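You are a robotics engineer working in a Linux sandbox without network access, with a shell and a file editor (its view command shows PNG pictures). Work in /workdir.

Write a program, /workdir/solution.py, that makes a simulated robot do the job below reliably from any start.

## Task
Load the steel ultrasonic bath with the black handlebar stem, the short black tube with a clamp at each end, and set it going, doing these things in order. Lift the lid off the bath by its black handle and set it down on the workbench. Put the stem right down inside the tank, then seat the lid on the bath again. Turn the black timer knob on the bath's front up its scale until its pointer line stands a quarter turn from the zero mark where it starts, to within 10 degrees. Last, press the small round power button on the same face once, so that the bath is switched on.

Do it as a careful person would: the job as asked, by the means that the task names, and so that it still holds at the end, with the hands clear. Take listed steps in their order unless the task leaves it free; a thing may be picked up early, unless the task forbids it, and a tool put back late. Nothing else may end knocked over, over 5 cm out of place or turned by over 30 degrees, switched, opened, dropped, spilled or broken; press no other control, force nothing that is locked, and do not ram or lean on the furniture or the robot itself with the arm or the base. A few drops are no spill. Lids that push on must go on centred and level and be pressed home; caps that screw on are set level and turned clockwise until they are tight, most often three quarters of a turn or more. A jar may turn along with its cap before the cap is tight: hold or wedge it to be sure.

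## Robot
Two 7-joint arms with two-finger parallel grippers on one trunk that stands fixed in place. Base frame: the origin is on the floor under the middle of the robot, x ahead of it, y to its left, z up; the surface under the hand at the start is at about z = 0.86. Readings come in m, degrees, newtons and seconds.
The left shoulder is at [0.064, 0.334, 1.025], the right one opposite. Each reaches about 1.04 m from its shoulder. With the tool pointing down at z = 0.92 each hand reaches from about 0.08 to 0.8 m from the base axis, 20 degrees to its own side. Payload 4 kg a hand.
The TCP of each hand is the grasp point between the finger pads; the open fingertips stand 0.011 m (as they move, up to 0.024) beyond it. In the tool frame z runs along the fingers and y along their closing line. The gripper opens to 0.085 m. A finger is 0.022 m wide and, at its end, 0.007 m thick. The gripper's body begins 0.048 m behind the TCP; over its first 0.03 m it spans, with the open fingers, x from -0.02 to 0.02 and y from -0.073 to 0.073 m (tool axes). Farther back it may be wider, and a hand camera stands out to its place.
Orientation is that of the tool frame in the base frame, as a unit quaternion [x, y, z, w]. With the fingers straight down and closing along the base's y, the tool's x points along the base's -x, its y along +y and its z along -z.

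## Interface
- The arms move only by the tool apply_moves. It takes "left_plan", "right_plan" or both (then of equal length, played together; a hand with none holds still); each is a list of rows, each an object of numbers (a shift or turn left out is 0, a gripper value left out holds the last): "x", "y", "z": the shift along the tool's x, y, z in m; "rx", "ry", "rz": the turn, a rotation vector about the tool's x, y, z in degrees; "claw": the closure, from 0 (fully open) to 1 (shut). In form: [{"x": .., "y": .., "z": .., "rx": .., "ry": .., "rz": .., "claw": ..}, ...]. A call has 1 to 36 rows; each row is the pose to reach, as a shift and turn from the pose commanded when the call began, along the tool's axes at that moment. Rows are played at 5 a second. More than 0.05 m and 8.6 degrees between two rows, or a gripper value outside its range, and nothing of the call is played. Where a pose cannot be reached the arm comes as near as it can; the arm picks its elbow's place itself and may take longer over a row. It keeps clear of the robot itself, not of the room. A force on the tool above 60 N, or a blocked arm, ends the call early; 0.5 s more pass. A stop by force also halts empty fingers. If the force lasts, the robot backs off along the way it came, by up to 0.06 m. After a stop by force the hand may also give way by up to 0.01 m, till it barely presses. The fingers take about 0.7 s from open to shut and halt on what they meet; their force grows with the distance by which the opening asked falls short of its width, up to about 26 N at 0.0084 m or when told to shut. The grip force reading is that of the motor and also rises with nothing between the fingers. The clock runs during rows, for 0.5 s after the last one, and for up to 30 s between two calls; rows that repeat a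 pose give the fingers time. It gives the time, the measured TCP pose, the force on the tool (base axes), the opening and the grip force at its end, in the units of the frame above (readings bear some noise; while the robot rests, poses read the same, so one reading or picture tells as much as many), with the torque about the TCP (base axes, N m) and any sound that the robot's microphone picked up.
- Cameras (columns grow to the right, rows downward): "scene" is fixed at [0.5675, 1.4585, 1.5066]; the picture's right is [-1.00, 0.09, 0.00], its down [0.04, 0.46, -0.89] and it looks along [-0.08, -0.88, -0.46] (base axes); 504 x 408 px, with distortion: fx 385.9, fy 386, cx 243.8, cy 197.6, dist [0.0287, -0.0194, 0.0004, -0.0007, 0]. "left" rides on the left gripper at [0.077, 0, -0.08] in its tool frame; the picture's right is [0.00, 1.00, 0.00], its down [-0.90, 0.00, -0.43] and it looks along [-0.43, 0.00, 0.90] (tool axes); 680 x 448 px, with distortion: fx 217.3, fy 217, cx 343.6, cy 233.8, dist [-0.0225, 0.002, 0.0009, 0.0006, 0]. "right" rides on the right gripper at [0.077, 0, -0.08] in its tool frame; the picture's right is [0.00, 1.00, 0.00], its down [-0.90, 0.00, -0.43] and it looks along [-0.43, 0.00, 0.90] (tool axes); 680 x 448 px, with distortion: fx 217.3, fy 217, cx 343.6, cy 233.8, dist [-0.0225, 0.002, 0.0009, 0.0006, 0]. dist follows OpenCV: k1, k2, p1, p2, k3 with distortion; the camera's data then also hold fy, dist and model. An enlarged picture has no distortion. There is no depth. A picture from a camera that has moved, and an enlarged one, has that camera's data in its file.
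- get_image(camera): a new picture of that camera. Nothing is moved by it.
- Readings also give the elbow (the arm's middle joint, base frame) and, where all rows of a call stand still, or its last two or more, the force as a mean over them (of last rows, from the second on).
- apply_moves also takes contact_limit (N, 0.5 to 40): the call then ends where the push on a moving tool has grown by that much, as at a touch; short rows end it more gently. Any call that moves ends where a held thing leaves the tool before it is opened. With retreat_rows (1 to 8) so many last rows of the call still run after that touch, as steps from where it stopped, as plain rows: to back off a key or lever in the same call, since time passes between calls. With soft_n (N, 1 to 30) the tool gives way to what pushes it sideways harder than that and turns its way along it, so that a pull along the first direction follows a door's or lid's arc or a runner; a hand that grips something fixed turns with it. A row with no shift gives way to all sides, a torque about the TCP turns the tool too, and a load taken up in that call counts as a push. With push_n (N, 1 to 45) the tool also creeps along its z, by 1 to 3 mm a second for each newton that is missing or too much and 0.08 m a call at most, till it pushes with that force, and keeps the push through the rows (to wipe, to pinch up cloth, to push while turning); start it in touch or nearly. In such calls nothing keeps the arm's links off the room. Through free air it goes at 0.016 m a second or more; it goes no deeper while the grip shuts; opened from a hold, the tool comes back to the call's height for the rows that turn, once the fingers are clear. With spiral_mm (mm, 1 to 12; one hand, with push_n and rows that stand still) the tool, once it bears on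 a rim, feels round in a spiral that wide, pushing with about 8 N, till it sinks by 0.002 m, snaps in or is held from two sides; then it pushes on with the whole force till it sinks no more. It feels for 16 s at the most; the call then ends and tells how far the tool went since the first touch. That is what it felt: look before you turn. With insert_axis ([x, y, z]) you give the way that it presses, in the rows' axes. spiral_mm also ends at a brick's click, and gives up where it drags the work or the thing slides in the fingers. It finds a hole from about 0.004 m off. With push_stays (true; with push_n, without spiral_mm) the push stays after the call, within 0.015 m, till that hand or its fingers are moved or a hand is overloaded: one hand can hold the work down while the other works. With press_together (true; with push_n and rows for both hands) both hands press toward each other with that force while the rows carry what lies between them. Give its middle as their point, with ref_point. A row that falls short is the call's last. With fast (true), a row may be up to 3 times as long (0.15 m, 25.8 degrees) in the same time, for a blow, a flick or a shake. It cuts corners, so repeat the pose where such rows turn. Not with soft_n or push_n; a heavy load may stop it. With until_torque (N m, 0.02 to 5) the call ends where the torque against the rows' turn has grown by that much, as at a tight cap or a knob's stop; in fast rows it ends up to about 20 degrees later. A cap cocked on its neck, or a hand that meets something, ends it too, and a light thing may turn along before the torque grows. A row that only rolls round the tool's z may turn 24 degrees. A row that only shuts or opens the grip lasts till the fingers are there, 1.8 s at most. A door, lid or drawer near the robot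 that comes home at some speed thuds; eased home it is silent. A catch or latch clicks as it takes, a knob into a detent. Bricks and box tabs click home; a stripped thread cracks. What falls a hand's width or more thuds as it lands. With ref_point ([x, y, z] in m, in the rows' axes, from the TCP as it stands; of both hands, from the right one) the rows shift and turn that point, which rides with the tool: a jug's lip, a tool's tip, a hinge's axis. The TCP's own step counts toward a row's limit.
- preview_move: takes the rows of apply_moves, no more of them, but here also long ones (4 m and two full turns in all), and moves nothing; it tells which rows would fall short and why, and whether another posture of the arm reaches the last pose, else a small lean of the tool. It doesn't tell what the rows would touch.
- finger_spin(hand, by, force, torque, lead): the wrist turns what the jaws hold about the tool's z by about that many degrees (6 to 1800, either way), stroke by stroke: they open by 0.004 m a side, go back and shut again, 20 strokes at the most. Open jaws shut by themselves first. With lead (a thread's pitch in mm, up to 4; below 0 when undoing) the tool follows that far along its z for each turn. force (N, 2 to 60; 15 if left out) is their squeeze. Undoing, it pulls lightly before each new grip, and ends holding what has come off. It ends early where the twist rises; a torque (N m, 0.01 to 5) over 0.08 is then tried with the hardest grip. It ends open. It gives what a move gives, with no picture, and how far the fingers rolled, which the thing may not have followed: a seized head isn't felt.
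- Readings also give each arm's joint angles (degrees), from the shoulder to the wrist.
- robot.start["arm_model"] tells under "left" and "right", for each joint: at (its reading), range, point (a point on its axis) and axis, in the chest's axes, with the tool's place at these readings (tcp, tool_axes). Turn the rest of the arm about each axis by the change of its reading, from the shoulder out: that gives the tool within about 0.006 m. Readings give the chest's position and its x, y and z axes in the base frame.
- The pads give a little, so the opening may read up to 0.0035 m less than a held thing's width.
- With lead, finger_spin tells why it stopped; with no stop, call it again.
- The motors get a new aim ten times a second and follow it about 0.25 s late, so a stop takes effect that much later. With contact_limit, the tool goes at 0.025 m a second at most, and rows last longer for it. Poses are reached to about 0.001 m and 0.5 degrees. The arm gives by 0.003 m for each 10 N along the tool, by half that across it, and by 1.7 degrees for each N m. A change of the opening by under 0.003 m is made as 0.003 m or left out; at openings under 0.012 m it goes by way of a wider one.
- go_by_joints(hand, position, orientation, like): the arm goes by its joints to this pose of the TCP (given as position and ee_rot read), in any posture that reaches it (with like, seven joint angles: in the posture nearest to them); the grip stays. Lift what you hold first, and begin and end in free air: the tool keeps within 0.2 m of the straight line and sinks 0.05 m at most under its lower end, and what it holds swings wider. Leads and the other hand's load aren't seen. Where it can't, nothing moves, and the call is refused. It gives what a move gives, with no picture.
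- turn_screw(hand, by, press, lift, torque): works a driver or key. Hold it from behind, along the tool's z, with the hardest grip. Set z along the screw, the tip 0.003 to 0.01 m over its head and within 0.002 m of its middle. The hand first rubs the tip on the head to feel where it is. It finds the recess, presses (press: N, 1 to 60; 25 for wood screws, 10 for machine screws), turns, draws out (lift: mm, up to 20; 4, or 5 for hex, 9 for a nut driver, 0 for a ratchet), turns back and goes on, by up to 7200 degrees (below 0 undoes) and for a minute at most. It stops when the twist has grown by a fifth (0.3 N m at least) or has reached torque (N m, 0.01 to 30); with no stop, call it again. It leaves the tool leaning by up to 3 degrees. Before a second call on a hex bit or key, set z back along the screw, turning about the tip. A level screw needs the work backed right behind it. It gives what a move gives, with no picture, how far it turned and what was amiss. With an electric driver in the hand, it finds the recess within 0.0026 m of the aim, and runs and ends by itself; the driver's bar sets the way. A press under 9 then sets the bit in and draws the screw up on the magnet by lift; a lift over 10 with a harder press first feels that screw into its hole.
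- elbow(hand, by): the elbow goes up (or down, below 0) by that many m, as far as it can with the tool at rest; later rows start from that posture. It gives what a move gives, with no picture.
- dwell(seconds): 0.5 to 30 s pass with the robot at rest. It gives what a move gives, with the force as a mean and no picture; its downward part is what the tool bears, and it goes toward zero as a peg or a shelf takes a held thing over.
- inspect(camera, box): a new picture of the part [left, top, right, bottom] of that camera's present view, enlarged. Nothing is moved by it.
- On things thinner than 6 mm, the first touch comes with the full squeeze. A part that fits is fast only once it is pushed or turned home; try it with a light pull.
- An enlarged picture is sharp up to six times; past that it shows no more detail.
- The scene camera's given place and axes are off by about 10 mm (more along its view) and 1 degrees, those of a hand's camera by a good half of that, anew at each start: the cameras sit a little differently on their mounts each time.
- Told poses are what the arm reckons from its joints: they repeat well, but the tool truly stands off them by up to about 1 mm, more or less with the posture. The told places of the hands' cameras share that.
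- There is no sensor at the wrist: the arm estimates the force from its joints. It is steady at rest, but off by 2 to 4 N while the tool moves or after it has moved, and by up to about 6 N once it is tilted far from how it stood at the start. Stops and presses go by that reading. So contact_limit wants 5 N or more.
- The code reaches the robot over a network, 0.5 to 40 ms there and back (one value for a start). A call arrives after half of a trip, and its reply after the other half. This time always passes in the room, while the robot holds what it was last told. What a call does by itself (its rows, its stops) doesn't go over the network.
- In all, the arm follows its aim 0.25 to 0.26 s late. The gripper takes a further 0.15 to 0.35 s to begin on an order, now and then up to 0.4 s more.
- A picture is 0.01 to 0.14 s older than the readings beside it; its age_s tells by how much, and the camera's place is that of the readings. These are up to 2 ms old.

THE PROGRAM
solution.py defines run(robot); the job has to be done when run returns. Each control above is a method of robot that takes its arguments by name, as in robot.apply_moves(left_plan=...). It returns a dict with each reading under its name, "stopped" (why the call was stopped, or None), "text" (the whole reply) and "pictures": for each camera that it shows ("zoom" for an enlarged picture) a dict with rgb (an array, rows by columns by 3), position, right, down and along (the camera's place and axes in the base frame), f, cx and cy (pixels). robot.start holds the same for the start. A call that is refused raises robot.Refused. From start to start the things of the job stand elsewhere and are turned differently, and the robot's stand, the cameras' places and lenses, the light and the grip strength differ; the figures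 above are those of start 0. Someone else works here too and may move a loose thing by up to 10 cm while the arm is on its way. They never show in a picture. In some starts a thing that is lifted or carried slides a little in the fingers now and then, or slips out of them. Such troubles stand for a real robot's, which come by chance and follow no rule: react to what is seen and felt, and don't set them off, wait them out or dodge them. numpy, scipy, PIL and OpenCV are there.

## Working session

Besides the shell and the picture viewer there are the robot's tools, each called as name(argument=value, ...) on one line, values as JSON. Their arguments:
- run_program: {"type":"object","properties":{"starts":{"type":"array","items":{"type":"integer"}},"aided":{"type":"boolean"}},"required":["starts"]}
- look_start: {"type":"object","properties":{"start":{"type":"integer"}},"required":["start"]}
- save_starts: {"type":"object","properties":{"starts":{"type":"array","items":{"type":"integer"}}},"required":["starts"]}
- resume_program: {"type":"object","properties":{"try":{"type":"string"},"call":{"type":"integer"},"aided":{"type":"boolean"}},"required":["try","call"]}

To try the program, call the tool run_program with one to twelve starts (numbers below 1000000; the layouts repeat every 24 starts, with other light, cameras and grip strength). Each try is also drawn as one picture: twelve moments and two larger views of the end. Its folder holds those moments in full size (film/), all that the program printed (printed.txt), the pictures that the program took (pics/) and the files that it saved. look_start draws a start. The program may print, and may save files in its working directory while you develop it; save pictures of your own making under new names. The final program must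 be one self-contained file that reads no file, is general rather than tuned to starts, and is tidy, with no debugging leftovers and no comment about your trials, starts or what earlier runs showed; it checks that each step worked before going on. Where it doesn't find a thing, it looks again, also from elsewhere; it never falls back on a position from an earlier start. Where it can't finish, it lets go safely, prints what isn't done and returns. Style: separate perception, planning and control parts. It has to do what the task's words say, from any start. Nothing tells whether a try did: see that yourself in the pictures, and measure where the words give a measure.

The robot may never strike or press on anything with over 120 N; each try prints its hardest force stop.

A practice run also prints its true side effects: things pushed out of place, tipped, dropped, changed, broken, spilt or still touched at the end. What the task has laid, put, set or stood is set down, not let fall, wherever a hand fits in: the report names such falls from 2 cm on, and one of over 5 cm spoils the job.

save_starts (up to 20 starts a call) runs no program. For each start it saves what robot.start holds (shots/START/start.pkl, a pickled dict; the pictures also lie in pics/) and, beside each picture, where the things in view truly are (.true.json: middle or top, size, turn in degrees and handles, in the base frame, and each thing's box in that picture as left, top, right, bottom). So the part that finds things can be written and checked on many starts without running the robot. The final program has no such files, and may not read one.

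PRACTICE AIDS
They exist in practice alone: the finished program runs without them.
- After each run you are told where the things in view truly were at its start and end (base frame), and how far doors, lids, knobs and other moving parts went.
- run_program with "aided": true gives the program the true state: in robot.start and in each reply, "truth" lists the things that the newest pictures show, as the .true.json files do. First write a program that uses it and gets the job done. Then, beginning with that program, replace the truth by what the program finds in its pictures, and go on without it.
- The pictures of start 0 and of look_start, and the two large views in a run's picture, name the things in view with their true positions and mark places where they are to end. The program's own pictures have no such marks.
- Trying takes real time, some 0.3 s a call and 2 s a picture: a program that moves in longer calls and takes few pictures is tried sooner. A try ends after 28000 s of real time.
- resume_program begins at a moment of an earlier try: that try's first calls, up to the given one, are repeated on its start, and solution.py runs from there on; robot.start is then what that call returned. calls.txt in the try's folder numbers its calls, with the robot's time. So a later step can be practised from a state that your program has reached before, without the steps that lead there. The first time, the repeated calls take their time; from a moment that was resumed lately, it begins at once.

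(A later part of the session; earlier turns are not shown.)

```bash
cd /workdir && cat src/60_kin.py src/65_plan.py
```

```text
# =============================================================================
# Planning: the arm
# =============================================================================

DOWN = turn(Y, 180.0)


def tool_attitude(heading, lean, roll):
    """Fingers down, leaning forward along the heading; with no roll the camera is behind and below."""
    return turn(Z, heading) @ turn(Y, 180.0 - np.asarray(lean, float)) @ turn(Z, roll)


def backed(T, distance):
    return T @ shift(z=-distance)


class Chain:
    """One arm's kinematics, for many postures at once. Joint angles are in radians."""

    LONGEST_STRETCH = 0.724  # from shoulder to wrist, with the elbow still a little bent

    def __init__(self, model, chest):
        self.reference = np.radians(model["at"])
        self.limits = np.radians(model["range"])
        self.points = place(chest, model["point"])
        self.axes = unit(np.array(model["axis"]) @ chest[:3, :3].T)
        u, _, vt = np.linalg.svd(np.transpose(model["tool_axes"]))
        self.tool = chest @ pose(model["tcp"], u @ vt)
        self.shoulder = np.array([*self.points[0, :2], self.points[1, 2]])

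    def forward(self, q):
        """Tool poses, and each joint's point and axis."""
        R, t = np.tile(np.eye(3), (len(q), 1, 1)), np.zeros((len(q), 3))
        points, axes = [], []
        for point, axis, angle in zip(self.points, self.axes, (q - self.reference).T):
            points.append(R @ point + t)
            axes.append(R @ axis)
            K = np.cross(np.eye(3), axis)
            R = R @ (np.eye(3) + np.sin(angle)[:, None, None] * K + (1 - np.cos(angle))[:, None, None] * (K @ K))
            t = points[-1] - R @ point
        return pose(t, R) @ self.tool, np.stack(points, 1), np.stack(axes, 1)

    def solve(self, q, goal, rounds):
        """Damped steps towards the goal. Gives the postures, what is left of the error, and the elbows."""
        for _ in range(rounds + 1):
            T, points, axes = self.forward(q)
            error = np.c_[origin(goal) - origin(T), 0.3 * rotation_vector(goal @ inverse(T))]
            J = np.concatenate([np.cross(axes, origin(T)[:, None] - points), 0.3 * axes], -1)
            step = (J @ np.linalg.solve(np.swapaxes(J, 1, 2) @ J + 1e-4 * np.eye(6), error[..., None]))[..., 0]
            step *= np.minimum(1, 0.4 / (np.abs(step).max(1, keepdims=True) + 1e-9))
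            q = np.clip(q + step, *self.limits.T)
        return q, np.linalg.norm(error, axis=1), points[:, 3]

    def track(self, q, path, distance):
        """The least freedom, in degrees, that each posture keeps while the tool follows the path.

        It is bounded by the joints' limits, the elbow's room and the forearm's distance from things.
        """
        freedom = np.full(len(q), 90.0)
        side = np.sign(self.shoulder[1])
        for goal in path:
            q, error, elbow = self.solve(q, goal, 3)
            to_limit = np.degrees(np.minimum(q - self.limits[:, 0], self.limits[:, 1] - q)).min(1)
            forearm = np.linspace(origin(backed(goal, WRIST_TO_TCP)), elbow, 6)
            room = 300 * np.min([elbow[:, 2] - self.shoulder[2] - 0.1, side * elbow[:, 1] + 0.02,
                                 distance(forearm).min(0) - 0.04], axis=0)
            freedom = np.minimum(freedom, np.minimum(to_limit, room) - 5000 * np.maximum(error - 0.002, 0))
        return freedom

    def postures_for(self, waypoints, present, distance):
        """Postures in which the arm can begin a path, each with its merit, the best first."""
        path = densify(waypoints, 0.04, 10.0)
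        wrist = origin(backed(path[0], WRIST_TO_TCP))
        towards = np.sign(self.axes[0, 2]) * np.radians(bearing(wrist - self.shoulder))
        seeds = [(towards + swivel, 0.5, swivel, 1.3, forearm, bend, roll)
                 for swivel, (forearm, bend), roll in product(
                     (0, -0.5, 0.5, -1.1, 1.1), ((0, 1.1), (-2, -0.8), (2, -0.8)), (-2, 0, 2))]
        q, error, _ = self.solve(np.vstack([present, seeds]), path[0], 25)
        q = q[error < 0.002]
        if not len(q):
            return []
        freedom = self.track(q, path, distance)
        merit = (np.minimum(freedom, 20) - 0.02 * np.degrees(np.abs(q - present)).max(1)
                 - 0.03 * np.degrees(np.abs(q[:, 2]) + np.abs(q[:, 4])))
        postures = []
        for i in np.argsort(-merit):
            if freedom[i] > 1 and all(np.abs(q[i] - other).max() > 0.3 for other, _ in postures):
                postures.append((q[i], float(merit[i])))
        return postures

    def stretch(self, T):
        """By how much the wrist of each tool pose lies beyond the arm's comfortable reach."""
        return np.linalg.norm(origin(backed(T, WRIST_TO_TCP)) - self.shoulder, axis=-1) - self.LONGEST_STRETCH

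    def within_reach(self, T):
        """The tool pose, drawn towards the shoulder on its level as far as the reach needs."""
        wrist = origin(backed(T, WRIST_TO_TCP)) - self.shoulder
        allowed = np.sqrt(max((self.LONGEST_STRETCH - 0.005) ** 2 - wrist[2] ** 2, 0.01))
        return pose(-max(np.hypot(*wrist[:2]) - allowed, 0) * unit(wrist * (1, 1, 0))) @ T


# =============================================================================
# Planning: ways of the hand
# =============================================================================

TRAVEL_HEIGHT = 0.33  # over the bench
HANDLE_OPENING, STEM_OPENING, STEM_RELEASE, KNOB_OPENING = 0.024, 0.056, 0.037, 0.036

# A way begins at travelling height. Its merit counts in degrees of joint freedom.
Way = namedtuple("Way", "waypoints merit detail")


class World:
    """What is known of the bench and of the things on it."""

    CLUTTER_DOUBT = 0.008

    def __init__(self, room, bath):
        self.room, self.bench, self.bath = room, room.bench, bath
        self.lid, self.stem = raised(bath, BATH_TOP), None
        self.renew_clutter()

    def renew_clutter(self):
        self.room.leave_out(self.bath, (*-BATH_HALF - 0.03, -1), (*BATH_HALF + 0.03, 1))
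        if self.stem is not None:
            self.room.leave_out(self.stem, (-0.085, -0.028, -1), (0.085, 0.028, 0.07))
        self.clutter = self.room.clutter_distance()

    def distance(self, points):
        """From the bench, the bath and everything else that stays where it is."""
        return np.min([points[..., 2] - self.bench, housing_distance(place(inverse(self.bath), points)),
                       self.clutter(points) - self.CLUTTER_DOUBT], axis=0)

    def clearance(self, poses, points):
        """The least distance of the points from those things, for each pose."""
        return self.distance(place(np.asarray(poses), points)).min(-1)

    def at_travel_height(self, T):
        return raised(T, max(self.bench + TRAVEL_HEIGHT - T[2, 3], 0.0))


def choose(chain, world, present, ways, most=12):
    """The most promising of the ways that the arm can follow, each with a posture, the best first."""
    options = []
    for way in sorted(ways, key=lambda way: -way.merit)[:4 * most]:
        postures = chain.postures_for(way.waypoints, present, world.distance)
        options += [(way.merit + merit, way, posture) for posture, merit in postures[:2]]
        if len(options) >= most:
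            break
    return [option[1:] for option in sorted(options, key=lambda option: -option[0])]


def settle(misses, start):
    """The values near the start for which the misses are least."""
    return least_squares(misses, start, x_scale=0.01, max_nfev=40).x


def shortfall(distances, wanted):
    return np.maximum(wanted - distances, 0)


def survey_stations(chain, bench, bath):
    """Poses that show the bench before and beside the bath from all round, with the camera turned anew each time."""
    knob = place(bath, [KNOB])[0]
    stations = ((-0.30, -0.16, 0.36, 10, 40), (-0.33, 0.02, 0.33, 0, 90), (-0.28, 0.24, 0.33, 10, 60),
                (-0.25, 0.40, 0.33, 10, 90), (-0.10, 0.34, 0.32, 14, 130), (-0.14, 0.10, 0.33, 15, 175),
                (-0.12, -0.04, 0.33, 15, 215), (-0.13, -0.20, 0.33, 15, 270))
    poses = []
    for ahead, aside, height, lean, roll in stations:
        position = np.array([np.clip(knob[0] + ahead, 0.3, 0.58), knob[1] + aside, bench + height])
        poses.append(chain.within_reach(pose(position) @ tool_attitude(bearing(position - chain.shoulder), lean, roll)))
    return poses


def ways_to_view(chain, world, lens, present, eyes, targets):
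    """Tool poses that put the camera at one of the eyes, with all targets in its picture."""
    heading = bearing(targets.mean(0) - chain.shoulder)
    attitudes = np.array([tool_attitude(heading, lean, roll)
                          for lean, roll in product((0, 15, 30, 45), range(0, 360, 20))])
    ways = []
    for rank, eye in enumerate(eyes):
        tools = pose(eye - place(attitudes, [lens.in_tool])[:, 0]) @ attitudes
        off_centre = lens.off_centre(tools, targets)
        fit = (off_centre < 1) & (chain.stretch(tools) < -0.005)
        for T, off in zip(tools[fit], off_centre[fit]):
            waypoints = [chain.within_reach(world.at_travel_height(T)), T]
            if world.clearance(densify(waypoints), hand_points(FULL_OPENING, 0.012)).min() > 0.02:
                ways.append(Way(waypoints, -10 * off - 0.03 * gap(present, T)[1] - 3 * rank, None))
    return ways


# ----------------------------------------------------------------------------- the lid

LID_POINTS = level_grid(-LID_HALF, LID_HALF + 0.001, LID_HALF[1] / 4, 0.0).reshape(-1, 3) * (1.04, 1, 1)


@lru_cache(maxsize=None)
def handle_grips():
    """Tool poses in the lid's frame that pinch its handle, as deep as the plate lets the fingers go."""
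    fingers = np.vstack([hand_points(opening) for opening in (HANDLE_OPENING, 0.016, 0.008)])
    grips = []
    for across, lengthwise, flip in product((0, -10, 10, -20, 20, -28, 28, -36, 36), (0, -10, 10, -20, 20), (0, 180)):
        T = shift(z=HANDLE_HEIGHT) @ turn(X, across) @ turn(Y, lengthwise) @ DOWN @ turn(Z, flip)
        grips.append(backed(T, (place(T, fingers)[:, 2].min() - LID_THICKNESS - 0.0025) / T[2, 2]))
    return np.array(grips)


def parking_places(world, count=6):
    """Poses for the lid on bare parts of the bench, well away from the stem and near the bath."""
    spots = level_grid(world.room.low, world.room.high, 0.018, world.bench).reshape(-1, 3)
    bare = world.room.bare_distance()
    spots = spots[bare(spots) > LID_HALF[1] + 0.008]
    turns = np.arange(-90, 90, 15.0)
    places = (pose(spots)[:, None] @ turn(Z, yaw_of(world.bath) + turns)).reshape(-1, 4, 4)
    points = place(places, LID_POINTS)
    margin = np.minimum(bare(points), housing_distance(place(inverse(world.bath), points)) - 0.01).min(1)
    from_stem = np.full(len(places), 1.0) if world.stem is None else box_distance(
        place(inverse(world.stem), points), (-0.1, -0.02, -1), (0.075, 0.02, 1)).min(1)
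    merit = (np.minimum(margin, 0.04) + 0.3 * np.minimum(from_stem, 0.08) - 0.0001 * np.tile(np.abs(turns), len(spots))
             - 0.03 * np.linalg.norm(origin(places) - origin(world.bath), axis=1))
    usable = (margin > 0.01) & (from_stem > 0.02)
    return best_distinct(places[usable], merit[usable], count, apart=0.05)


def lid_waypoints(chain, world, source, target, grip):
    """Over the handle, near it, on it; lifted, over the target, near it, on it; back from it."""
    level = max(source[2, 3], target[2, 3]) + 0.03
    if gap(source, target)[0] < 0.03:
        level -= 0.018
    lifted, over = (raised(T, level - T[2, 3]) @ grip for T in (source, target))
    near = backed(source @ grip, 0.05)
    return [chain.within_reach(world.at_travel_height(near)), near, source @ grip, lifted, over,
            raised(target, 0.012) @ grip, target @ grip, backed(target @ grip, 0.05)]


def ways_for_lid(chain, world, source, targets):
    """Ways to carry the lid from the source to one of the targets, of which the first are the better."""
    ways = []
    grips = handle_grips()
    depth = -np.linalg.norm(origin(grips) - (0, 0, HANDLE_HEIGHT), axis=1)
    for rank, target in enumerate(targets):
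        reachable = np.all([chain.stretch(raised(T, 0.03) @ grips) < 0 for T in (source, target)], axis=0)
        for i in sorted(np.flatnonzero(reachable), key=lambda i: -depth[i])[:8]:
            waypoints = lid_waypoints(chain, world, source, target, grips[i])
            clearance = world.clearance(densify(waypoints, 0.05, 15), hand_points(HANDLE_OPENING, 0.012)).min()
            if clearance > 0.002:
                ways.append(Way(waypoints, 1500 * depth[i] - 3 * rank, (grips[i], target)))
    return ways


# ----------------------------------------------------------------------------- the stem

def ring_grip(pitch, flip):
    """The tool in the stem's frame, gripping the steerer clamp and pointing towards the other end."""
    return backed(shift(x=-0.038) @ turn(Y, -pitch) @ DOWN @ turn(Z, flip), 0.008)


def ways_to_stem(chain, world, stem):
    """Over the stem, near it, on it."""
    ways = []
    for pitch, flip, opening in product((25, 15, 35, 5, 45, -5), (0, 180), (STEM_OPENING, STEM_OPENING - 0.012)):
        grip = ring_grip(pitch, flip)
        for near in (backed(stem @ grip, 0.07), raised(stem @ grip, 0.07)):
            waypoints = [chain.within_reach(world.at_travel_height(near)), near, stem @ grip]
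            points = place(densify(waypoints, 0.015), hand_points(opening, 0.008))
            clearance = min(world.clutter(points).min() - world.CLUTTER_DOUBT, 0.015,
                            housing_distance(place(inverse(world.bath), points)).min(),
                            lid_distance(place(inverse(world.lid), points)).min())
            near_robot = shortfall(points[..., 0].min(), 0.12)
            if clearance > -0.005:
                merit = 1500 * clearance - 0.25 * abs(pitch - 22) - 200 * near_robot + 200 * opening
                ways.append(Way(waypoints, merit, (grip, opening)))
    return ways


def tank_misses(bath, chain, stem, grip, hand_margin, stem_margin):
    """How far a held stem, given in the bath's frame, is from keeping clear of the tank and within reach."""
    hand = hand_points(STEM_RELEASE, 0.008)
    lifted = np.maximum(place(stem, STEM_POINTS), (-1, -1, TANK_FLOOR + 0.03))
    return np.r_[shortfall(housing_distance(place(stem @ grip, hand[hand[:, 2] > -0.18])), hand_margin),
                 shortfall(housing_distance(lifted), stem_margin),
                 4 * shortfall(-chain.stretch(bath @ stem @ grip), 0.004)]


def lowest_in_tank(bath, chain, grip, direction):
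    """The stem in the bath's frame, one end on the tank's floor and the held end as deep as the hand can go."""
    def stem_at(values):
        x, y, yaw, slant, roll = values
        T = shift(x, y) @ spin(10 * roll * X) @ turn(Z, direction) @ spin(10 * yaw * Z) @ spin(10 * slant * Y)
        return raised(T, TANK_FLOOR - place(T, STEM_POINTS)[:, 2].min())

    def misses(values):
        T = stem_at(values)
        return np.r_[tank_misses(bath, chain, T, grip, 0.0045, 0.008), 0.08 * (T[2, 3] - TANK_FLOOR), 0.03 * values]

    return stem_at(settle(misses, np.array([0, 0, 0, 0.07, 0.02])))


def way_into_tank(bath, chain, grip, direction):
    """Tool poses from over the bath down to where the stem is let go, and their least clearance."""
    stems = [lowest_in_tank(bath, chain, grip, direction)]
    while place(stems[-1], STEM_POINTS)[:, 2].min() < BATH_TOP + 0.025:
        above = raised(stems[-1], 0.015)
        margin = min(0.0045 + 0.002 * len(stems), 0.016)

        def stem_at(values):
            return pose(origin(above) + (*values[:2], 0)) @ spin(10 * values[2:]) @ pose(rotation=above[:3, :3])

        stems.append(stem_at(settle(lambda values: np.r_[
            tank_misses(bath, chain, stem_at(values), grip, margin, margin + 0.003), 0.3 * values], np.zeros(5))))
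    dense = densify(stems, 0.004, 2.0)
    clearance = 0.01 - max(tank_misses(bath, chain, T, grip, 0.01, 0.01)[:-1].max() for T in dense)
    return bath @ np.array(stems[::-1]) @ grip, clearance


def ways_into_tank(chain, world, grip):
    ways = []
    for direction in (0, 180):
        waypoints, clearance = way_into_tank(world.bath, chain, grip, direction)
        if clearance > 0.002:
            gate = chain.within_reach(world.at_travel_height(raised(waypoints[0], 0.03)))
            ways.append(Way([gate, *waypoints], -500 * (waypoints[-1] @ inverse(grip))[2, 3], direction))
    return ways


# ----------------------------------------------------------------------------- the knob and the button

def tip_pose(slope, roll, opening):
    """The tool in a frame on the bath's front, sloping down to it, its foremost fingertip edge at the origin."""
    T = turn(X, -90 - slope) @ turn(Z, 90 + roll)
    tips = place(T, rectangle((PAD_HALF_WIDTH, opening / 2 + 0.007), fingertip(opening)))
    return pose(-tips[tips[:, 1] > tips[:, 1].max() - 0.002].mean(0)) @ T


def front_clearance(world, tools, opening):
    """Clearance of the hand at the bath's front, but for the fingertips that are meant to be close to it."""
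    points = hand_points(opening, 0.008)
    return world.clearance(tools, points[points[:, 2] < -0.012])


def way_to_front(chain, world, T, opening, up):
    """Down along the bath's front to a pose a little off T, as far out as the things there allow, and its clearance."""
    outward, best = -world.bath[:3, 1], (None, -1.0)
    for out in (0.05, 0.03, 0.015):
        near = pose(min(out, 0.02) * outward + up) @ T
        over = pose(out * outward + up + 0.06 * Z) @ T
        waypoints = [chain.within_reach(world.at_travel_height(over)), over, near]
        clearance = min(front_clearance(world, densify(waypoints, 0.015), opening).min(), 0.02)
        if clearance > best[1]:
            best = waypoints, clearance
    return best


def on_knob(bath, grip, angles):
    """Tool poses on the knob, swung about its axis by these angles, clockwise as seen from the front."""
    return bath @ pose(KNOB) @ turn(Y, angles) @ grip


def ways_to_knob(chain, world, stroke):
    """Ways down to the knob that end with a stroke of at most this many degrees, the way its sign says."""
    angles = np.arange(-25.0, 35.1, 2.5)
    ways = []
    for slope, roll in ((40, 180), (46, 180), (51, 180), (45, 0), (53, 0), (60, 0)):
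        grip = shift(y=-0.004) @ tip_pose(slope, roll, 2 * KNOB_RADIUS)
        clearance = front_clearance(world, on_knob(world.bath, grip, angles), KNOB_OPENING)
        spans = [(min(clearance[a:b + 1].min(), 0.008) * 3000 + 0.5 * min(angles[b] - angles[a], abs(stroke))
                  - 0.05 * abs(angles[a] + angles[b]), a, b) for a, b in combinations(range(len(angles)), 2)
                 if min(10, abs(stroke)) <= angles[b] - angles[a] < abs(stroke) + 2.5]
        merit, a, b = max(spans)
        begin, end = (angles[a], angles[b]) if stroke > 0 else (angles[b], angles[a])
        start = on_knob(world.bath, grip, begin)
        radial = (world.bath @ turn(Y, begin))[:3, 2]
        waypoints, on_the_way = way_to_front(chain, world, start, KNOB_OPENING, 0.025 * radial)
        if min(clearance[a:b + 1].min(), on_the_way) > -0.002:
            ways.append(Way(waypoints + list(on_knob(world.bath, grip, np.linspace(begin, end, 4))),
                            merit + 1000 * min(on_the_way, 0.01) + 0.02 * roll, (grip, begin, end)))
    return ways


def ways_to_button(chain, world):
    """Ways that end with the shut fingertips on the button."""
    ways = []
    for slope, swing, roll in product((40, 50, 60), range(-30, 31, 10), (180, 0, 135, 225)):
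        tip = turn(Y, swing) @ tip_pose(slope, roll, 0.0)
        T = world.bath @ pose(BUTTON - BUTTON_HEIGHT * Y) @ tip
        clearance = min(front_clearance(world, T, 0.0), 0.015)
        ways.append(Way([T], 2000 * clearance - 0.1 * abs(swing) - 0.1 * slope - 3 * (roll % 180 > 0), tip))
    complete = []
    for way in sorted(ways, key=lambda way: -way.merit)[:10]:
        waypoints, clearance = way_to_front(chain, world, way.waypoints[0], 0.0, np.zeros(3))
        if clearance > -0.002:
            complete.append(Way(waypoints + way.waypoints, way.merit + 1000 * min(clearance, 0.015), way.detail))
    return complete
```

```bash
cd /workdir && cat src/70_arm.py src/80_job.py; cat dev/common.py dev/tail_log.py dev/tail_resume.py dev/pics.py
```

```text
# =============================================================================
# Control
# =============================================================================

class Arm:
    """One arm with its gripper and camera."""

    MOST_ROWS = 36

    def __init__(self, robot, side):
        self.robot, self.side = robot, side
        self.reading = robot.start
        self.mount = Mount()
        chest = pose(robot.start["chest position"], np.transpose(robot.start["chest axes"]))
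        self.chain = Chain(robot.start["arm_model"][side], chest)

    def _value(self, name):
        return np.array(self.reading[f"{self.side}_{name}"], float)

    @property
    def tool(self):
        return pose(self._value("position"), Rotation.from_quat(self._value("ee_rot")).as_matrix())

    @property
    def joints(self):
        return np.radians(self._value("joint angles"))

    @property
    def opening(self):
        return float(self._value("width"))

    @property
    def force(self):
        return self._value("force")

    def view_of(self, picture):
        return View(picture, self.mount, self.tool, min(self.opening, FULL_OPENING))

    def look(self):
        return self.view_of(self.robot.get_image(camera=self.side)["pictures"][self.side])

    def look_closer(self, view, points):
        """An enlarged picture of the part of the present view that holds these points."""
        pixels = view.project(points)[0]
        middle = (pixels.min(0) + pixels.max(0)) / 2
        half = view.size / 2 * np.clip((np.ptp(pixels, axis=0) / view.size).max(), 0.17, 1.0)
        middle = np.clip(middle, half, view.size - half)
        box = [int(v) for v in (*(middle - half), *(middle + half))]
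        return self.view_of(self.robot.inspect(camera=self.side, box=box)["pictures"]["zoom"])

    def wait(self, seconds=0.6):
        self.reading = self.robot.dwell(seconds=seconds)

    def _plan(self, steps, opening=None):
        """Rows for poses that are given relative to the tool."""
        rows = [dict(zip(("x", "y", "z", "rx", "ry", "rz"), map(float, (*origin(T), *np.degrees(rotation_vector(T))))))
                for T in steps]
        if opening is not None:
            for row in rows:
                row["claw"] = float(np.clip(1 - opening / FULL_OPENING, 0, 1))
        return {f"{self.side}_plan": rows}

    def play(self, steps, opening=None, **options):
        """One call of rows. Gives the reason of a stop, or None."""
        self.reading = self.robot.apply_moves(**self._plan(steps, opening), **options)
        return self.reading["stopped"]

    def set_opening(self, opening):
        if abs(opening - self.opening) > 0.002:
            self.play([np.eye(4)], opening)

    def pinch(self, least, most):
        """Shut the fingers on something whose width lies in this range."""
        self.set_opening(0.0)
        if not least < self.opening < most:
            raise Trouble(f"the fingers shut to {1000 * self.opening:.0f} mm")

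    def move(self, *waypoints, step=0.03, angle=6.0, **options):
        """Straight legs through the waypoints. Gives the reason of a stop, or None."""
        path = densify([self.tool, *waypoints], step, angle)[1:]
        while len(path):
            steps = inverse(self.tool) @ path[:self.MOST_ROWS]
            too_far = np.flatnonzero(gap(np.eye(4), steps)[1] > 120)
            count = too_far[0] if len(too_far) else len(steps)
            stop = self.play(steps[:count], **options)
            distance, degrees = gap(self.tool, path[count - 1])
            if stop or distance > 0.012 or degrees > 2.5:
                return stop or "the arm fell short"
            path = path[count:]
        return None

    def go(self, *waypoints, **options):
        """A move that has to arrive."""
        stop = self.move(*waypoints, **options)
        if stop:
            raise Trouble(stop)

    def go_exactly(self, *waypoints, **options):
        self.go(*waypoints, **options)
        for _ in range(2):
            distance, degrees = gap(self.tool, waypoints[-1])
            if distance > 0.0008 or degrees > 0.5:
                self.go(waypoints[-1])

    def travel(self, goal, posture):
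        """Go to a pose by the joints, in about this posture. Tells whether the robot could."""
        try:
            self.reading = self.robot.go_by_joints(
                hand=self.side, position=origin(goal).tolist(),
                orientation=Rotation.from_matrix(goal[:3, :3]).as_quat().tolist(),
                like=np.degrees(posture).tolist())
        except self.robot.Refused:
            return False
        if self.reading["stopped"]:
            raise Trouble(self.reading["stopped"])
        return True

    def can_follow(self, waypoints):
        """Whether the robot says that it reaches all these poses from here."""
        reply = self.robot.preview_move(**self._plan(inverse(self.tool) @ np.array(waypoints)))
        if "every row is in reach" not in reply["text"]: print("PREVIEW", reply["text"])
        return "every row is in reach" in reply["text"]


# =============================================================================
# The job
# =============================================================================

class Job:
    """The steps of the job. Each one looks first, acts if it has to, and looks again."""

    def __init__(self, robot):
        self.arms = [Arm(robot, side) for side in ("left", "right")]
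        self.arm, self.world, self.lens = None, None, None
        self.way_out = []  # poses that lead the hand back out of a tight place
        self.way_back = None  # the way by which the thing in the hand was picked up

    # ------------------------------------------------------------------------- getting about

    def withdraw(self):
        """Back out the way the hand came, and up to travelling height."""
        way_out, self.way_out = self.way_out, []
        if way_out:
            nearest = np.argmin(gap(self.arm.tool, np.array(way_out))[0])
            self.arm.go(*way_out[nearest:], step=0.015, angle=4.0)
        high = self.arm.chain.within_reach(self.world.at_travel_height(self.arm.tool))
        if gap(self.arm.tool, high)[0] > 0.02:
            self.arm.go(high)

    def begin(self, ways, purpose):
        """Travel to the beginning of the best way that the arm can follow."""
        self.withdraw()
        for way, posture in choose(self.arm.chain, self.world, self.arm.joints, ways):
            if self.arm.travel(way.waypoints[0], posture) and self.arm.can_follow(way.waypoints[1:]):
                return way
        raise Trouble(f"the arm has no way to {purpose}")

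    def view_from(self, eyes, targets):
        self.withdraw()
        self.arm.set_opening(FULL_OPENING)
        way = self.begin(ways_to_view(self.arm.chain, self.world, self.lens, self.arm.tool, eyes, targets), "look")
        self.arm.go(*way.waypoints[1:])
        return self.arm.look()

    def view_over(self, spot, radius=0.08):
        """A picture of a spot from straight above, or as nearly so as the arm can."""
        homeward = unit((self.arm.chain.shoulder - spot) * (1, 1, 0))
        eyes = [(*(spot + aside * homeward)[:2], self.world.bench + height)
                for aside, height in ((0.02, 0.36), (0.08, 0.38), (-0.08, 0.4), (0.14, 0.38), (0.22, 0.42))]
        return self.view_from(np.array(eyes), circle(spot, X, Y, radius, 8))

    # ------------------------------------------------------------------------- the survey

    def survey(self):
        bath = self.first_sight_of_bath()
        self.arm, idle = sorted(self.arms, key=lambda arm: np.linalg.norm(arm.chain.shoulder - origin(bath)))
        side = np.sign(idle.chain.shoulder[1])
        self.go_high(idle, shift(0.3, side * 0.52, BENCH_HEIGHT + 0.36) @ tool_attitude(0, 0, -side * 60))
        views = []
        for station in survey_stations(self.arm.chain, BENCH_HEIGHT, bath):
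            if self.go_high(self.arm, station):
                views.append(self.arm.look())
        bench = calibrate(self.arm.mount, views)
        self.lens = Lens(views[-1], self.arm.tool)
        found = search_bath(views, bench, origin(bath)[:2] - 0.2, origin(bath)[:2] + 0.2)
        found = fit_edges(views, found.pose, lambda eye: bath_edges(eye, False), (0.008, 0.004, 0.002))
        if found.score < 0.45:
            raise Trouble("the bath is not where it seemed to be")
        room = Room(bench, (0.12, found.pose[1, 3] - 0.45), (1.0, found.pose[1, 3] + 0.7))
        for view in views:
            room.add(view)
        self.world = World(room, found.pose)
        stem = search_stem(views, bench, room.low, room.high)
        if stem.score > 0.55:
            self.world.stem = stem.pose
            self.world.renew_clutter()

    @staticmethod
    def go_high(arm, goal):
        """Travel to a pose high over the bench. Tells whether the arm got there."""
        postures = arm.chain.postures_for([goal], arm.joints, lambda points: points[..., 2] - BENCH_HEIGHT - 0.2)
        return any(arm.travel(goal, posture) for posture, _ in postures[:3])

    def first_sight_of_bath(self):
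        def best_in(views):
            return max((search_bath([view], BENCH_HEIGHT, (0.35, -0.9), (1.0, 0.9)) for view in views),
                       key=lambda found: found.score, default=NOTHING)

        found = best_in(arm.look() for arm in self.arms)
        for aside, arm in product((0.3, 0.55, 0.15), self.arms):
            if found.score > 0.84:
                break
            side = np.sign(arm.chain.shoulder[1])
            if self.go_high(arm, shift(0.35, side * aside, BENCH_HEIGHT + 0.36) @ tool_attitude(0, 40, side * 150)):
                found = best_in([arm.look()])
        if found.score <= 0.84:
            raise Trouble("the bath is nowhere to be seen")
        return found.pose

    # ------------------------------------------------------------------------- finding things

    def lookouts(self, last_seen):
        """Spots to look down on: where a thing was last seen, then all over the near bench."""
        y = self.world.bath[1, 3]
        spots = [(x, y + aside, self.world.bench) for x in (0.38, 0.62) for aside in (0.25, 0.0, 0.45, -0.2)]
        return np.array(([] if last_seen is None else [origin(last_seen)]) + spots)

    def find(self, name, last_seen, search):
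        for spot in self.lookouts(last_seen):
            try:
                view = self.view_over(spot)
            except Trouble:
                continue
            found = search(view, spot[:2] - 0.25, spot[:2] + 0.25)
            if found is not None:
                return found
        raise Trouble(f"the {name} is nowhere to be seen")

    def find_lid(self):
        def search(view, low, high):
            found = max((search_lid([view], self.world.bench + height, low, high) for height in (0, BATH_TOP)),
                        key=lambda found: found.score)
            print("lid", found.score)
            return fit_edges([view], found.pose, handle_edges, (0.004, 0.002)).pose if found.score > 0.45 else None

        self.world.lid = self.find("lid", self.world.lid, search)
        return self.world.lid

    def find_stem(self):
        def search(view, low, high):
            found = search_stem([view], self.world.bench, low, high)
            print("stem", found.score)
            return found.pose if found.score > 0.62 else None

        self.world.stem = self.find("stem", self.world.stem, search)
        return self.world.stem

    def watch(self, name, expected, edges, freedom=(0, 1, 5)):
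        """The pose of a thing close before the fingers, once it lies still."""
        for look in range(5):
            found = fit_edges([self.arm.look()], expected, edges, (0.008, 0.004, 0.002), freedom, 0.0015)
            print("watch", name, found.score, gap(found.pose, expected))
            if found.score < 0.55:
                break
            if look and gap(found.pose, expected)[0] < 0.001:
                return found.pose
            expected = found.pose
            self.arm.wait(0.8)
        self.arm.wait(1.5)
        raise Trouble(f"the {name} is no longer where it was")

    # ------------------------------------------------------------------------- holding things

    def close_in(self, goal):
        """The last stretch towards a grip; a touch just before its end does no harm."""
        stop = self.arm.move(goal, step=0.004, contact_limit=8)
        if stop and gap(self.arm.tool, goal)[0] > 0.004:
            raise Trouble(stop)
        if stop:
            self.arm.go(backed(self.arm.tool, 0.0015))

    def set_down(self, goal, opening):
        """Lower what is held till it bears, and let go."""
        for limit in (6, 12):
            self.arm.move(raised(goal, -0.006), step=0.0015, contact_limit=limit)
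            if self.arm.tool[2, 3] < goal[2, 3] + 0.004:
                break
        print("set down", self.arm.tool[2, 3] - goal[2, 3], self.arm.reading["stopped"])
        if self.arm.tool[2, 3] > goal[2, 3] + 0.012:
            raise Trouble("something is in the way")
        self.let_go(opening)

    def let_go(self, opening):
        self.arm.set_opening(opening)
        self.way_back = None

    def carry_lid(self, targets):
        arm, world = self.arm, self.world
        self.withdraw()
        arm.set_opening(HANDLE_OPENING)
        way = self.begin(ways_for_lid(arm.chain, world, world.lid, targets), "carry the lid")
        grip, target = way.detail
        arm.go(way.waypoints[1])
        world.lid = self.watch("lid", world.lid, handle_edges, (0, 1))
        gate, near, on, lifted, over, close, down, away = lid_waypoints(arm.chain, world, world.lid, target, grip)
        arm.go_exactly(backed(on, 0.018))
        self.way_out = [on, near]
        self.close_in(on)
        arm.pinch(0.004, 0.012)
        hold = inverse(on) @ arm.tool
        self.way_out, self.way_back = [], Way([gate, near, on], 0, HANDLE_OPENING)
        arm.go(raised(arm.tool, 0.012), lifted, step=0.01)
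        arm.go(over, close, step=0.02, angle=4.0)
        arm.go_exactly(close)
        world.lid = target
        self.set_down(down, HANDLE_OPENING)
        arm.go(backed(arm.tool, 0.05), step=0.015)

    # ------------------------------------------------------------------------- the steps

    def take_off_lid(self):
        self.carry_lid(parking_places(self.world))
        self.find_lid()

    def load_stem(self):
        arm, world = self.arm, self.world
        view = self.view_over(origin(raised(world.bath, BATH_TOP)), 0.1)
        found = fit_edges([view], world.bath, lambda eye: bath_edges(eye, True), (0.006, 0.003, 0.002))
        print("bath open", found.score, inverse(world.bath) @ found.pose[:, 3])
        self.find_stem()
        world.renew_clutter()
        way = self.begin(ways_to_stem(arm.chain, world, world.stem), "the stem")
        grip, opening = way.detail
        arm.set_opening(opening)
        arm.go(way.waypoints[1])
        world.stem = self.watch("stem", world.stem, stem_edges)
        on = world.stem @ grip
        near = pose(origin(way.waypoints[1]) - origin(way.waypoints[2])) @ on
        arm.go_exactly(pose((origin(near) - origin(on)) / 2) @ on)
        self.way_out = [on, near]
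        self.close_in(on)
        arm.pinch(0.026, 0.036)
        self.way_out, self.way_back = [], Way([way.waypoints[0], near, on], 0, opening)
        arm.go(raised(on, 0.07), step=0.012)
        held = fit_edges([arm.look()], arm.tool @ inverse(grip), stem_edges, (0.008, 0.004, 0.002), range(6))
        print("held", held.score, gap(held.pose, arm.tool @ inverse(grip)))
        way = self.begin(ways_into_tank(arm.chain, world, grip), "the tank")
        arm.go_exactly(way.waypoints[1])
        held = fit_edges([arm.look()], arm.tool @ inverse(grip), stem_edges, (0.008, 0.004, 0.002), range(6))
        print("held", held.score, gap(held.pose, arm.tool @ inverse(grip)))
        self.way_out = way.waypoints[:0:-1]
        stop = arm.move(*way.waypoints[2:-1], step=0.005, angle=2.0, contact_limit=8)
        print("tank", stop, arm.force)
        stop = arm.move(way.waypoints[-1], raised(way.waypoints[-1], -0.002), step=0.002, angle=1.0, contact_limit=8)
        print("tank", stop, arm.force, gap(arm.tool, way.waypoints[-1]), (way.waypoints[-1] @ inverse(grip))[2, 3] - world.bench - 0.081)
        self.let_go(STEM_RELEASE)
        arm.wait()
        view = self.view_over(origin(raised(world.bath, TANK_FLOOR)), 0.1)
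        found = search_stem([view], world.bench + TANK_FLOOR, origin(world.bath)[:2] - 0.1, origin(world.bath)[:2] + 0.1)
        print("in tank", found.score, inverse(world.bath) @ found.pose[:, 3])

    def seat_lid(self):
        self.find_lid()
        seat = raised(self.world.bath, BATH_TOP)
        self.carry_lid([seat @ turn(Z, 180 * round(wrap(yaw_of(self.world.lid) - yaw_of(seat)) / 180))])
        lid = self.find_lid()
        print("seat", inverse(seat) @ lid[:, 3], yaw_of(lid) - yaw_of(seat))

    def view_front(self):
        world = self.world
        eyes = place(world.bath, [(x, FRONT - out, height) for out, height in ((0.15, 0.15), (0.17, 0.22), (0.2, 0.31))
                                  for x in (0.03, 0.1, -0.05)])
        panel = on_front(DISPLAY[0] - 0.008, BUTTON[0] + 0.012, 0.005, 0.06)
        view = self.view_from(eyes, place(world.bath, panel))
        close = self.arm.look_closer(view, place(world.bath, panel))
        found = fit_edges([close], world.bath, lambda eye: bath_edges(eye, False), (0.005, 0.002, 0.001))
        print("front", found.score, inverse(world.bath) @ found.pose[:, 3], yaw_of(found.pose) - yaw_of(world.bath))
        return view, close

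    def set_timer(self):
        arm, world = self.arm, self.world
        self.view_front()
        remaining = 90.0
        self.withdraw()
        arm.set_opening(KNOB_OPENING)
        way = self.begin(ways_to_knob(arm.chain, world, 45), "the knob")
        grip, begin, end = way.detail
        arm.go_exactly(*way.waypoints[1:3], step=0.015)
        self.way_out = way.waypoints[3:0:-1]
        self.close_in(way.waypoints[3])
        while abs(remaining) > 0.5:
            stroke = np.clip(remaining, -abs(end - begin), abs(end - begin))
            arm.pinch(0.015, 0.028)
            print("knob", arm.opening, arm.force)
            arm.go(*on_knob(world.bath, grip, np.linspace(begin, begin + stroke, 8)[1:]), angle=3.0)
            print("turned", arm.force, arm.reading["text"][-200:])
            arm.set_opening(KNOB_OPENING)
            arm.go_exactly(*on_knob(world.bath, grip, np.linspace(begin + stroke, begin, 8)[1:]))
            remaining -= stroke
        self.view_front()

    def switch_on(self):
        arm, world = self.arm, self.world
        self.withdraw()
        arm.set_opening(0.0)
        way = self.begin(ways_to_button(arm.chain, world), "the button")
        inward = world.bath[:3, 1]
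        ready = pose(-0.007 * inward) @ way.waypoints[-1]
        arm.go_exactly(*way.waypoints[1:3], ready, step=0.015)
        self.way_out = way.waypoints[2:0:-1]
        depths = np.r_[np.arange(0.001, 0.0145, 0.001), 0.01, 0.005, 0.0]
        stop = arm.play(inverse(arm.tool) @ pose(depths[:, None] * inward) @ ready, contact_limit=10, retreat_rows=3)
        print("button", stop, arm.reading["text"])
        self.view_front()


def run(robot):
    job = Job(robot)
    for step in (job.survey, job.take_off_lid, job.load_stem, job.seat_lid, job.set_timer, job.switch_on):
        step()
        print("done", step.__name__, job.arm.reading["time_s"])
    job.withdraw()
import sys,glob,pickle,json,time
src=''.join(open(f).read() for f in sorted(glob.glob('/workdir/src/*.py')))
open('/workdir/dev/_all.py','w').write(src)
from _all import *
def load(f): return pickle.load(open(f,'rb'))
def truth(s):
    T={}
    for c in ['scene','left','right']:
        for t in json.load(open(f'/workdir/shots/{s%24}/pics/000_{c}.true.json'))['things']: T[t['name']]=t
    return T
def tpose(t,z): return flat_pose(t['centre'][0],t['centre'][1],z,t['yaw'])
def rpose(r,h): return pose(r[h+'_position'],Rotation.from_quat(r[h+'_ee_rot']).as_matrix())
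def start_view(s,h):
    d=load(f'/workdir/shots/{s}/start.pkl'); return View(d['pictures'][h],Mount(),rpose(d,h),d[h+'_width'])
def dots(im,v,P,col=(0,255,0),sc=1):
    uv,d=v.project(np.asarray(P).reshape(-1,3))
    for u in uv[d>0.01]:
        if abs(u).max()<5000: cv2.circle(im,tuple(int(round(k)) for k in (u+0.5)*sc-0.5),0 if sc==1 else 1,col,-1)
def tile(ims,cols,f='view/t.png'):
    ims=list(ims)
    while len(ims)%cols: ims.append(np.zeros_like(ims[0]))
    cv2.imwrite('/workdir/'+f,np.vstack([np.hstack(ims[i:i+cols]) for i in range(0,len(ims),cols)])[:,:,::-1])
def survey(f):
    d=load(f); m=Mount(); d['views']=[View(p,m,t,min(o,0.085)) for p,t,o in d['data']]; d['mount']=m; return d
def show(T): return f"{np.round(origin(T)*1000,1)} yaw {yaw_of(T):.2f} tilt {tilt_of(T):.2f}"
def overlay(v,T,edges_for,half=0.1,size=440,g=0.6):
    c,d=v.project(origin(T)); r=half*v.focal[0]/d; sc=size/(2*r)
    M=np.array([[sc,0,size/2-sc*c[0]],[0,sc,size/2-sc*c[1]]])
    im=cv2.warpAffine((255*(v.rgb/255.)**g).astype(np.uint8),M,(size,size),flags=cv2.INTER_CUBIC)
    e=edges_for(place(inverse(T),[v.eye])[0]); uv,dd=v.project(place(T,e.points)); uv=uv*sc+M[:,2]
    for u in uv[dd>0.01]:
        if abs(u).max()<5000: cv2.circle(im,tuple(int(round(k)) for k in u),1,(0,255,0),-1)
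    return im
def runlog(r):
    d=load(glob.glob(f'/workdir/runs/{r}*/log.pkl')[0]); V=[]
    for e in d['log']:
        m=Mount(); m.error=d['log'][-1]['error'] if e['side']==d['log'][-1]['side'] else np.eye(4); v=View(e['picture'],m,e['tool'],e['opening']); v.e=e; v.tool=e['tool']; V.append(v)
    d['V']=V; d['side']=d['log'][-1]['side']; st=d['start']
    d['chain']=Chain(st['arm_model'][d['side']],pose(st['chest position'],np.transpose(st['chest axes']))); return d
def label(v,i):
    im=cv2.resize(v.rgb,(680,448)).copy(); cv2.putText(im,f"{i} {v.e['step']} t={v.e['time']:.0f}",(5,18),0,0.6,(0,255,0),2); return im


# ---- development only
import pickle as _pk, time as _time
_LOG = []
_view_of = Arm.view_of
def _logged(self, picture):
    _LOG.append(dict(picture=picture, tool=self.tool, opening=min(self.opening, FULL_OPENING), side=self.side,
                     error=self.mount.error.copy(), time=self.reading["time_s"], joints=self.joints, step=_STEP[0]))
    return _view_of(self, picture)
Arm.view_of = _logged
_STEP = ["start"]
def _wrap(name):
    f = getattr(Job, name)
    def g(self, *a, **k):
        _STEP[0] = name; _JOB[:] = [self]
        return f(self, *a, **k)
    g.__name__ = name
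    setattr(Job, name, g)
_JOB = []
for _n in ("survey", "take_off_lid", "load_stem", "seat_lid", "set_timer", "switch_on"):
    _wrap(_n)
_run = run
def run(robot):
    np.set_printoptions(precision=4, suppress=True, linewidth=200)
    try:
        _run(robot)
    finally:
        w = _JOB[0].world if _JOB else None
        start = {k: v for k, v in robot.start.items() if k != "pictures"}
        _pk.dump(dict(log=_LOG, start=start, bath=w and w.bath, bench=w and w.bench, lid=w and w.lid, stem=w and w.stem), open("log.pkl", "wb"))


# ---- development only
import pickle as _pk, glob as _glob
def rebuild(robot, name):
    np.set_printoptions(precision=4, suppress=True, linewidth=200)
    d = _pk.load(open(_glob.glob(f'/workdir/runs/{name}*/log.pkl')[0], 'rb'))
    now = dict(robot.start); robot.start = {**d['start'], **now}
    job = Job(robot); side = d['log'][-1]['side']
    job.arm = arm = [a for a in job.arms if a.side == side][0]; arm.mount.error = d['log'][-1]['error']
    S = [e for e in d['log'] if e['step'] == 'survey' and e['side'] == side]
    views = [View(e['picture'], arm.mount, e['tool'], e['opening']) for e in S]
    job.lens = Lens(views[-1], S[-1]['tool'])
    room = Room(d['bench'], (0.12, d['bath'][1, 3] - 0.45), (1.0, d['bath'][1, 3] + 0.7))
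    for v in views: room.add(v)
    job.world = World(room, d['bath']); job.world.stem = d['stem']; job.world.lid = d['lid']; job.world.renew_clutter()
    return job, d
def true(robot, side, name):
    t = robot.get_image(camera=side)['truth']; t = t['things'] if isinstance(t, dict) else t
    return next((x for x in t if x['name'] == name), None)
from common import *
d=runlog(sys.argv[1]); idx=eval(sys.argv[2]); V=d['V']; idx=[i%len(V) for i in idx if i<len(V)]
w=int(sys.argv[4]) if len(sys.argv)>4 else 500
tile([cv2.resize(label(V[i],i),(w,w*448//680),interpolation=cv2.INTER_AREA) for i in idx],int(sys.argv[3]))
```

```bash
cd /workdir && ls runs && cd dev && python pics.py 013 'range(24,30)' 2 680 && cat ../runs/013_start19/printed.txt | tail -50 | cut -c1-250; cat ../shots/0/pics/000_scene.true.json | head -c 5000
```

```text
003_start18
004_start18
005_start18
006_start18
007_start18
008_start18
009_start0
009_start6
010_start0
011_start0
012_start0
013_start19
014_start0
turned [-2.8  1.1  3. ] 111, -0.5239, 1.3671]
right joints allow a turn about the tool's z of: [170.0, -250.0]
chest position: [-0.0001, -0.0001, 1.0247]
chest axes: [[1.0, 0.0, 0.0001], [0.0, 1.0, 0.0], [-0.0001, 0.0, 1.0]]
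knob 0.0228 [-0.8 -0.8 -1.2]
turned [-0.2  1.4  2.1] bow: [0.2101, -0.522, 1.368]
right joints allow a turn about the tool's z of: [170.0, -250.0]
chest position: [-0.0, 0.0, 1.0247]
chest axes: [[1.0, 0.0, 0.0], [0.0, 1.0, -0.0001], [0.0, 0.0001, 1.0]]
knob 0.0228 [-0.6  1.3 -1. ]
turned [1.2 2.8 0.4] [0.212, -0.5209, 1.3681]
right joints allow a turn about the tool's z of: [170.0, -250.0]
chest position: [-0.0, -0.0001, 1.0247]
chest axes: [[1.0, 0.0, 0.0], [0.0, 1.0, -0.0001], [0.0, 0.0001, 1.0]]
knob 0.0228 [-0.5 -0.8 -0.7]
turned [-0.7 -1.1  1.3] lbow: [0.2109, -0.5199, 1.3691]
right joints allow a turn about the tool's z of: [170.0, -250.0]
chest position: [-0.0, -0.0001, 1.0247]
chest axes: [[1.0, 0.0, 0.0], [0.0, 1.0, 0.0], [0.0, 0.0, 1.0]]
knob 0.0228 [ 0.9  0.  -0.5]
turned [-0.5  0.  -0.4] 1, -0.5191, 1.369]
right joints allow a turn about the tool's z of: [170.0, -250.0]
chest position: [-0.0, -0.0001, 1.0247]
chest axes: [[1.0, 0.0, 0.0], [0.0, 1.0, 0.0], [0.0, 0.0, 1.0]]
heard: click
front 0.9629629629629629 [-0.0019  0.0004  0.      1.    ] 0.8451621469625508
done set_timer 298.2
button None time_s: 318.1
left_position: [0.3004, 0.52, 1.2199]
left_ee_rot: [-0.501, 0.866, -0.002, 0.0]
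left_force: [0.1, 0.2, -0.2]
left_moment: [-0.05, 0.02, -0.04]
left_width: 0.0852
left_grip_force: 0.0
left_joint angles: [-15.7, -0.2, 23.2, 74.7, -0.2, 105.5, 158.7]
left_elbow: [0.059, 0.336, 1.446]
right_position: [0.5417, -0.379, 0.9002]
right_ee_rot: [0.889, -0.338, 0.302, 0.06]
right_force: [1.6, -0.2, -1.7]
right_moment: [0.13, 0.09, -0.21]
right_width: 0.0
right_grip_force: 19.1
right_joint angles: [17.3, 22.4, 12.0, 124.7, 75.6, 18.0, -119.5]
right_elbow: [0.2159, -0.2869, 1.4129]
right joints allow a turn about the tool's z of: [200.0, -300.0]
chest position: [-0.0, -0.0001, 1.0247]
chest axes: [[1.0, 0.0, 0.0], [0.0, 1.0, 0.0], [0.0, 0.0, 1.0]]
heard: click
front 0.9907407407407407 [-0.0024  0.0004  0.      1.    ] 0.8303758082956136
done switch_on 331.5
{"time_s": 0.0, "things": [{"name": "bath lid", "centre": [0.752, -0.279, 1.056], "size": [0.262, 0.168, 0.031], "yaw": -123.0, "tilt": 0, "foot_top_z": [1.04, 1.071], "handles": [[0.752, -0.279, 1.066]], "box": [139, 108, 205, 127]}, {"name": "plywood workbench", "top": [0.65, 0.4, 0.86], "size": [1.1, 0.86], "yaw": -90.0}, {"name": "handlebar stem", "centre": [0.304, -0.13, 0.881], "size": [0.144, 0.041, 0.042], "yaw": -25.0, "tilt": 0, "foot_top_z": [0.86, 0.902], "box": [259, 151, 292, 165]}, {"name": "ultrasonic bath", "centre": [0.752, -0.279, 0.95], "size": [0.27, 0.176, 0.18], "yaw": -123.0, "tilt": 0, "foot_top_z": [0.86, 1.04], "box": [138, 113, 208, 165]}, {"name": "ultrasonic bath timer knob", "centre": [0.653, -0.254, 0.892], "handles": [[0.652, -0.253, 0.892]], "moves": "turns", "axis": [0.84, -0.55, 0.0], "pivot": [0.66, -0.259, 0.892], "now": 0.0, "shut_open": [0.0, 270.0], "box": [194, 147, 200, 152]}, {"name": "ultrasonic bath power button", "centre": [0.625, -0.308, 0.886], "handles": [[0.623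, -0.307, 0.886]], "moves": "slides", "axis": [0.84, -0.55, 0.0], "now": -0.0, "shut_open": [0.0, 0.002]}, {"name": "thickness gauge plunger", "centre": [0.4, -0.27, 1.01], "moves": "slides", "axis": [0.0, 0.0, -1.0], "now": -0.0, "shut_open": [0.0, 0.03], "box": [248, 114, 254, 142]}, {"name": "thickness gauge power button", "centre": [0.38, -0.292, 0.955], "moves": "slides", "axis": [1.0, 0.0, 0.0], "now": -0.0, "shut_open": [0.0, 0.003]}, {"name": "nail brush", "centre": [0.3, 0.3, 0.877], "size": [0.095, 0.036, 0.034], "yaw": 0.0, "tilt": 0, "foot_top_z": [0.86, 0.894], "box": [282, 198, 310, 211]}, {"name": "feeler arm", "centre": [0.551, -0.53, 1.025], "handles": [[0.571, -0.53, 1.033]], "moves": "turns", "axis": [0.0, 1.0, 0.0], "pivot": [0.538, -0.53, 0.978], "now": 105.0, "shut_open": [-3.0, 105.0], "box": [211, 96, 223, 114]}]}
```

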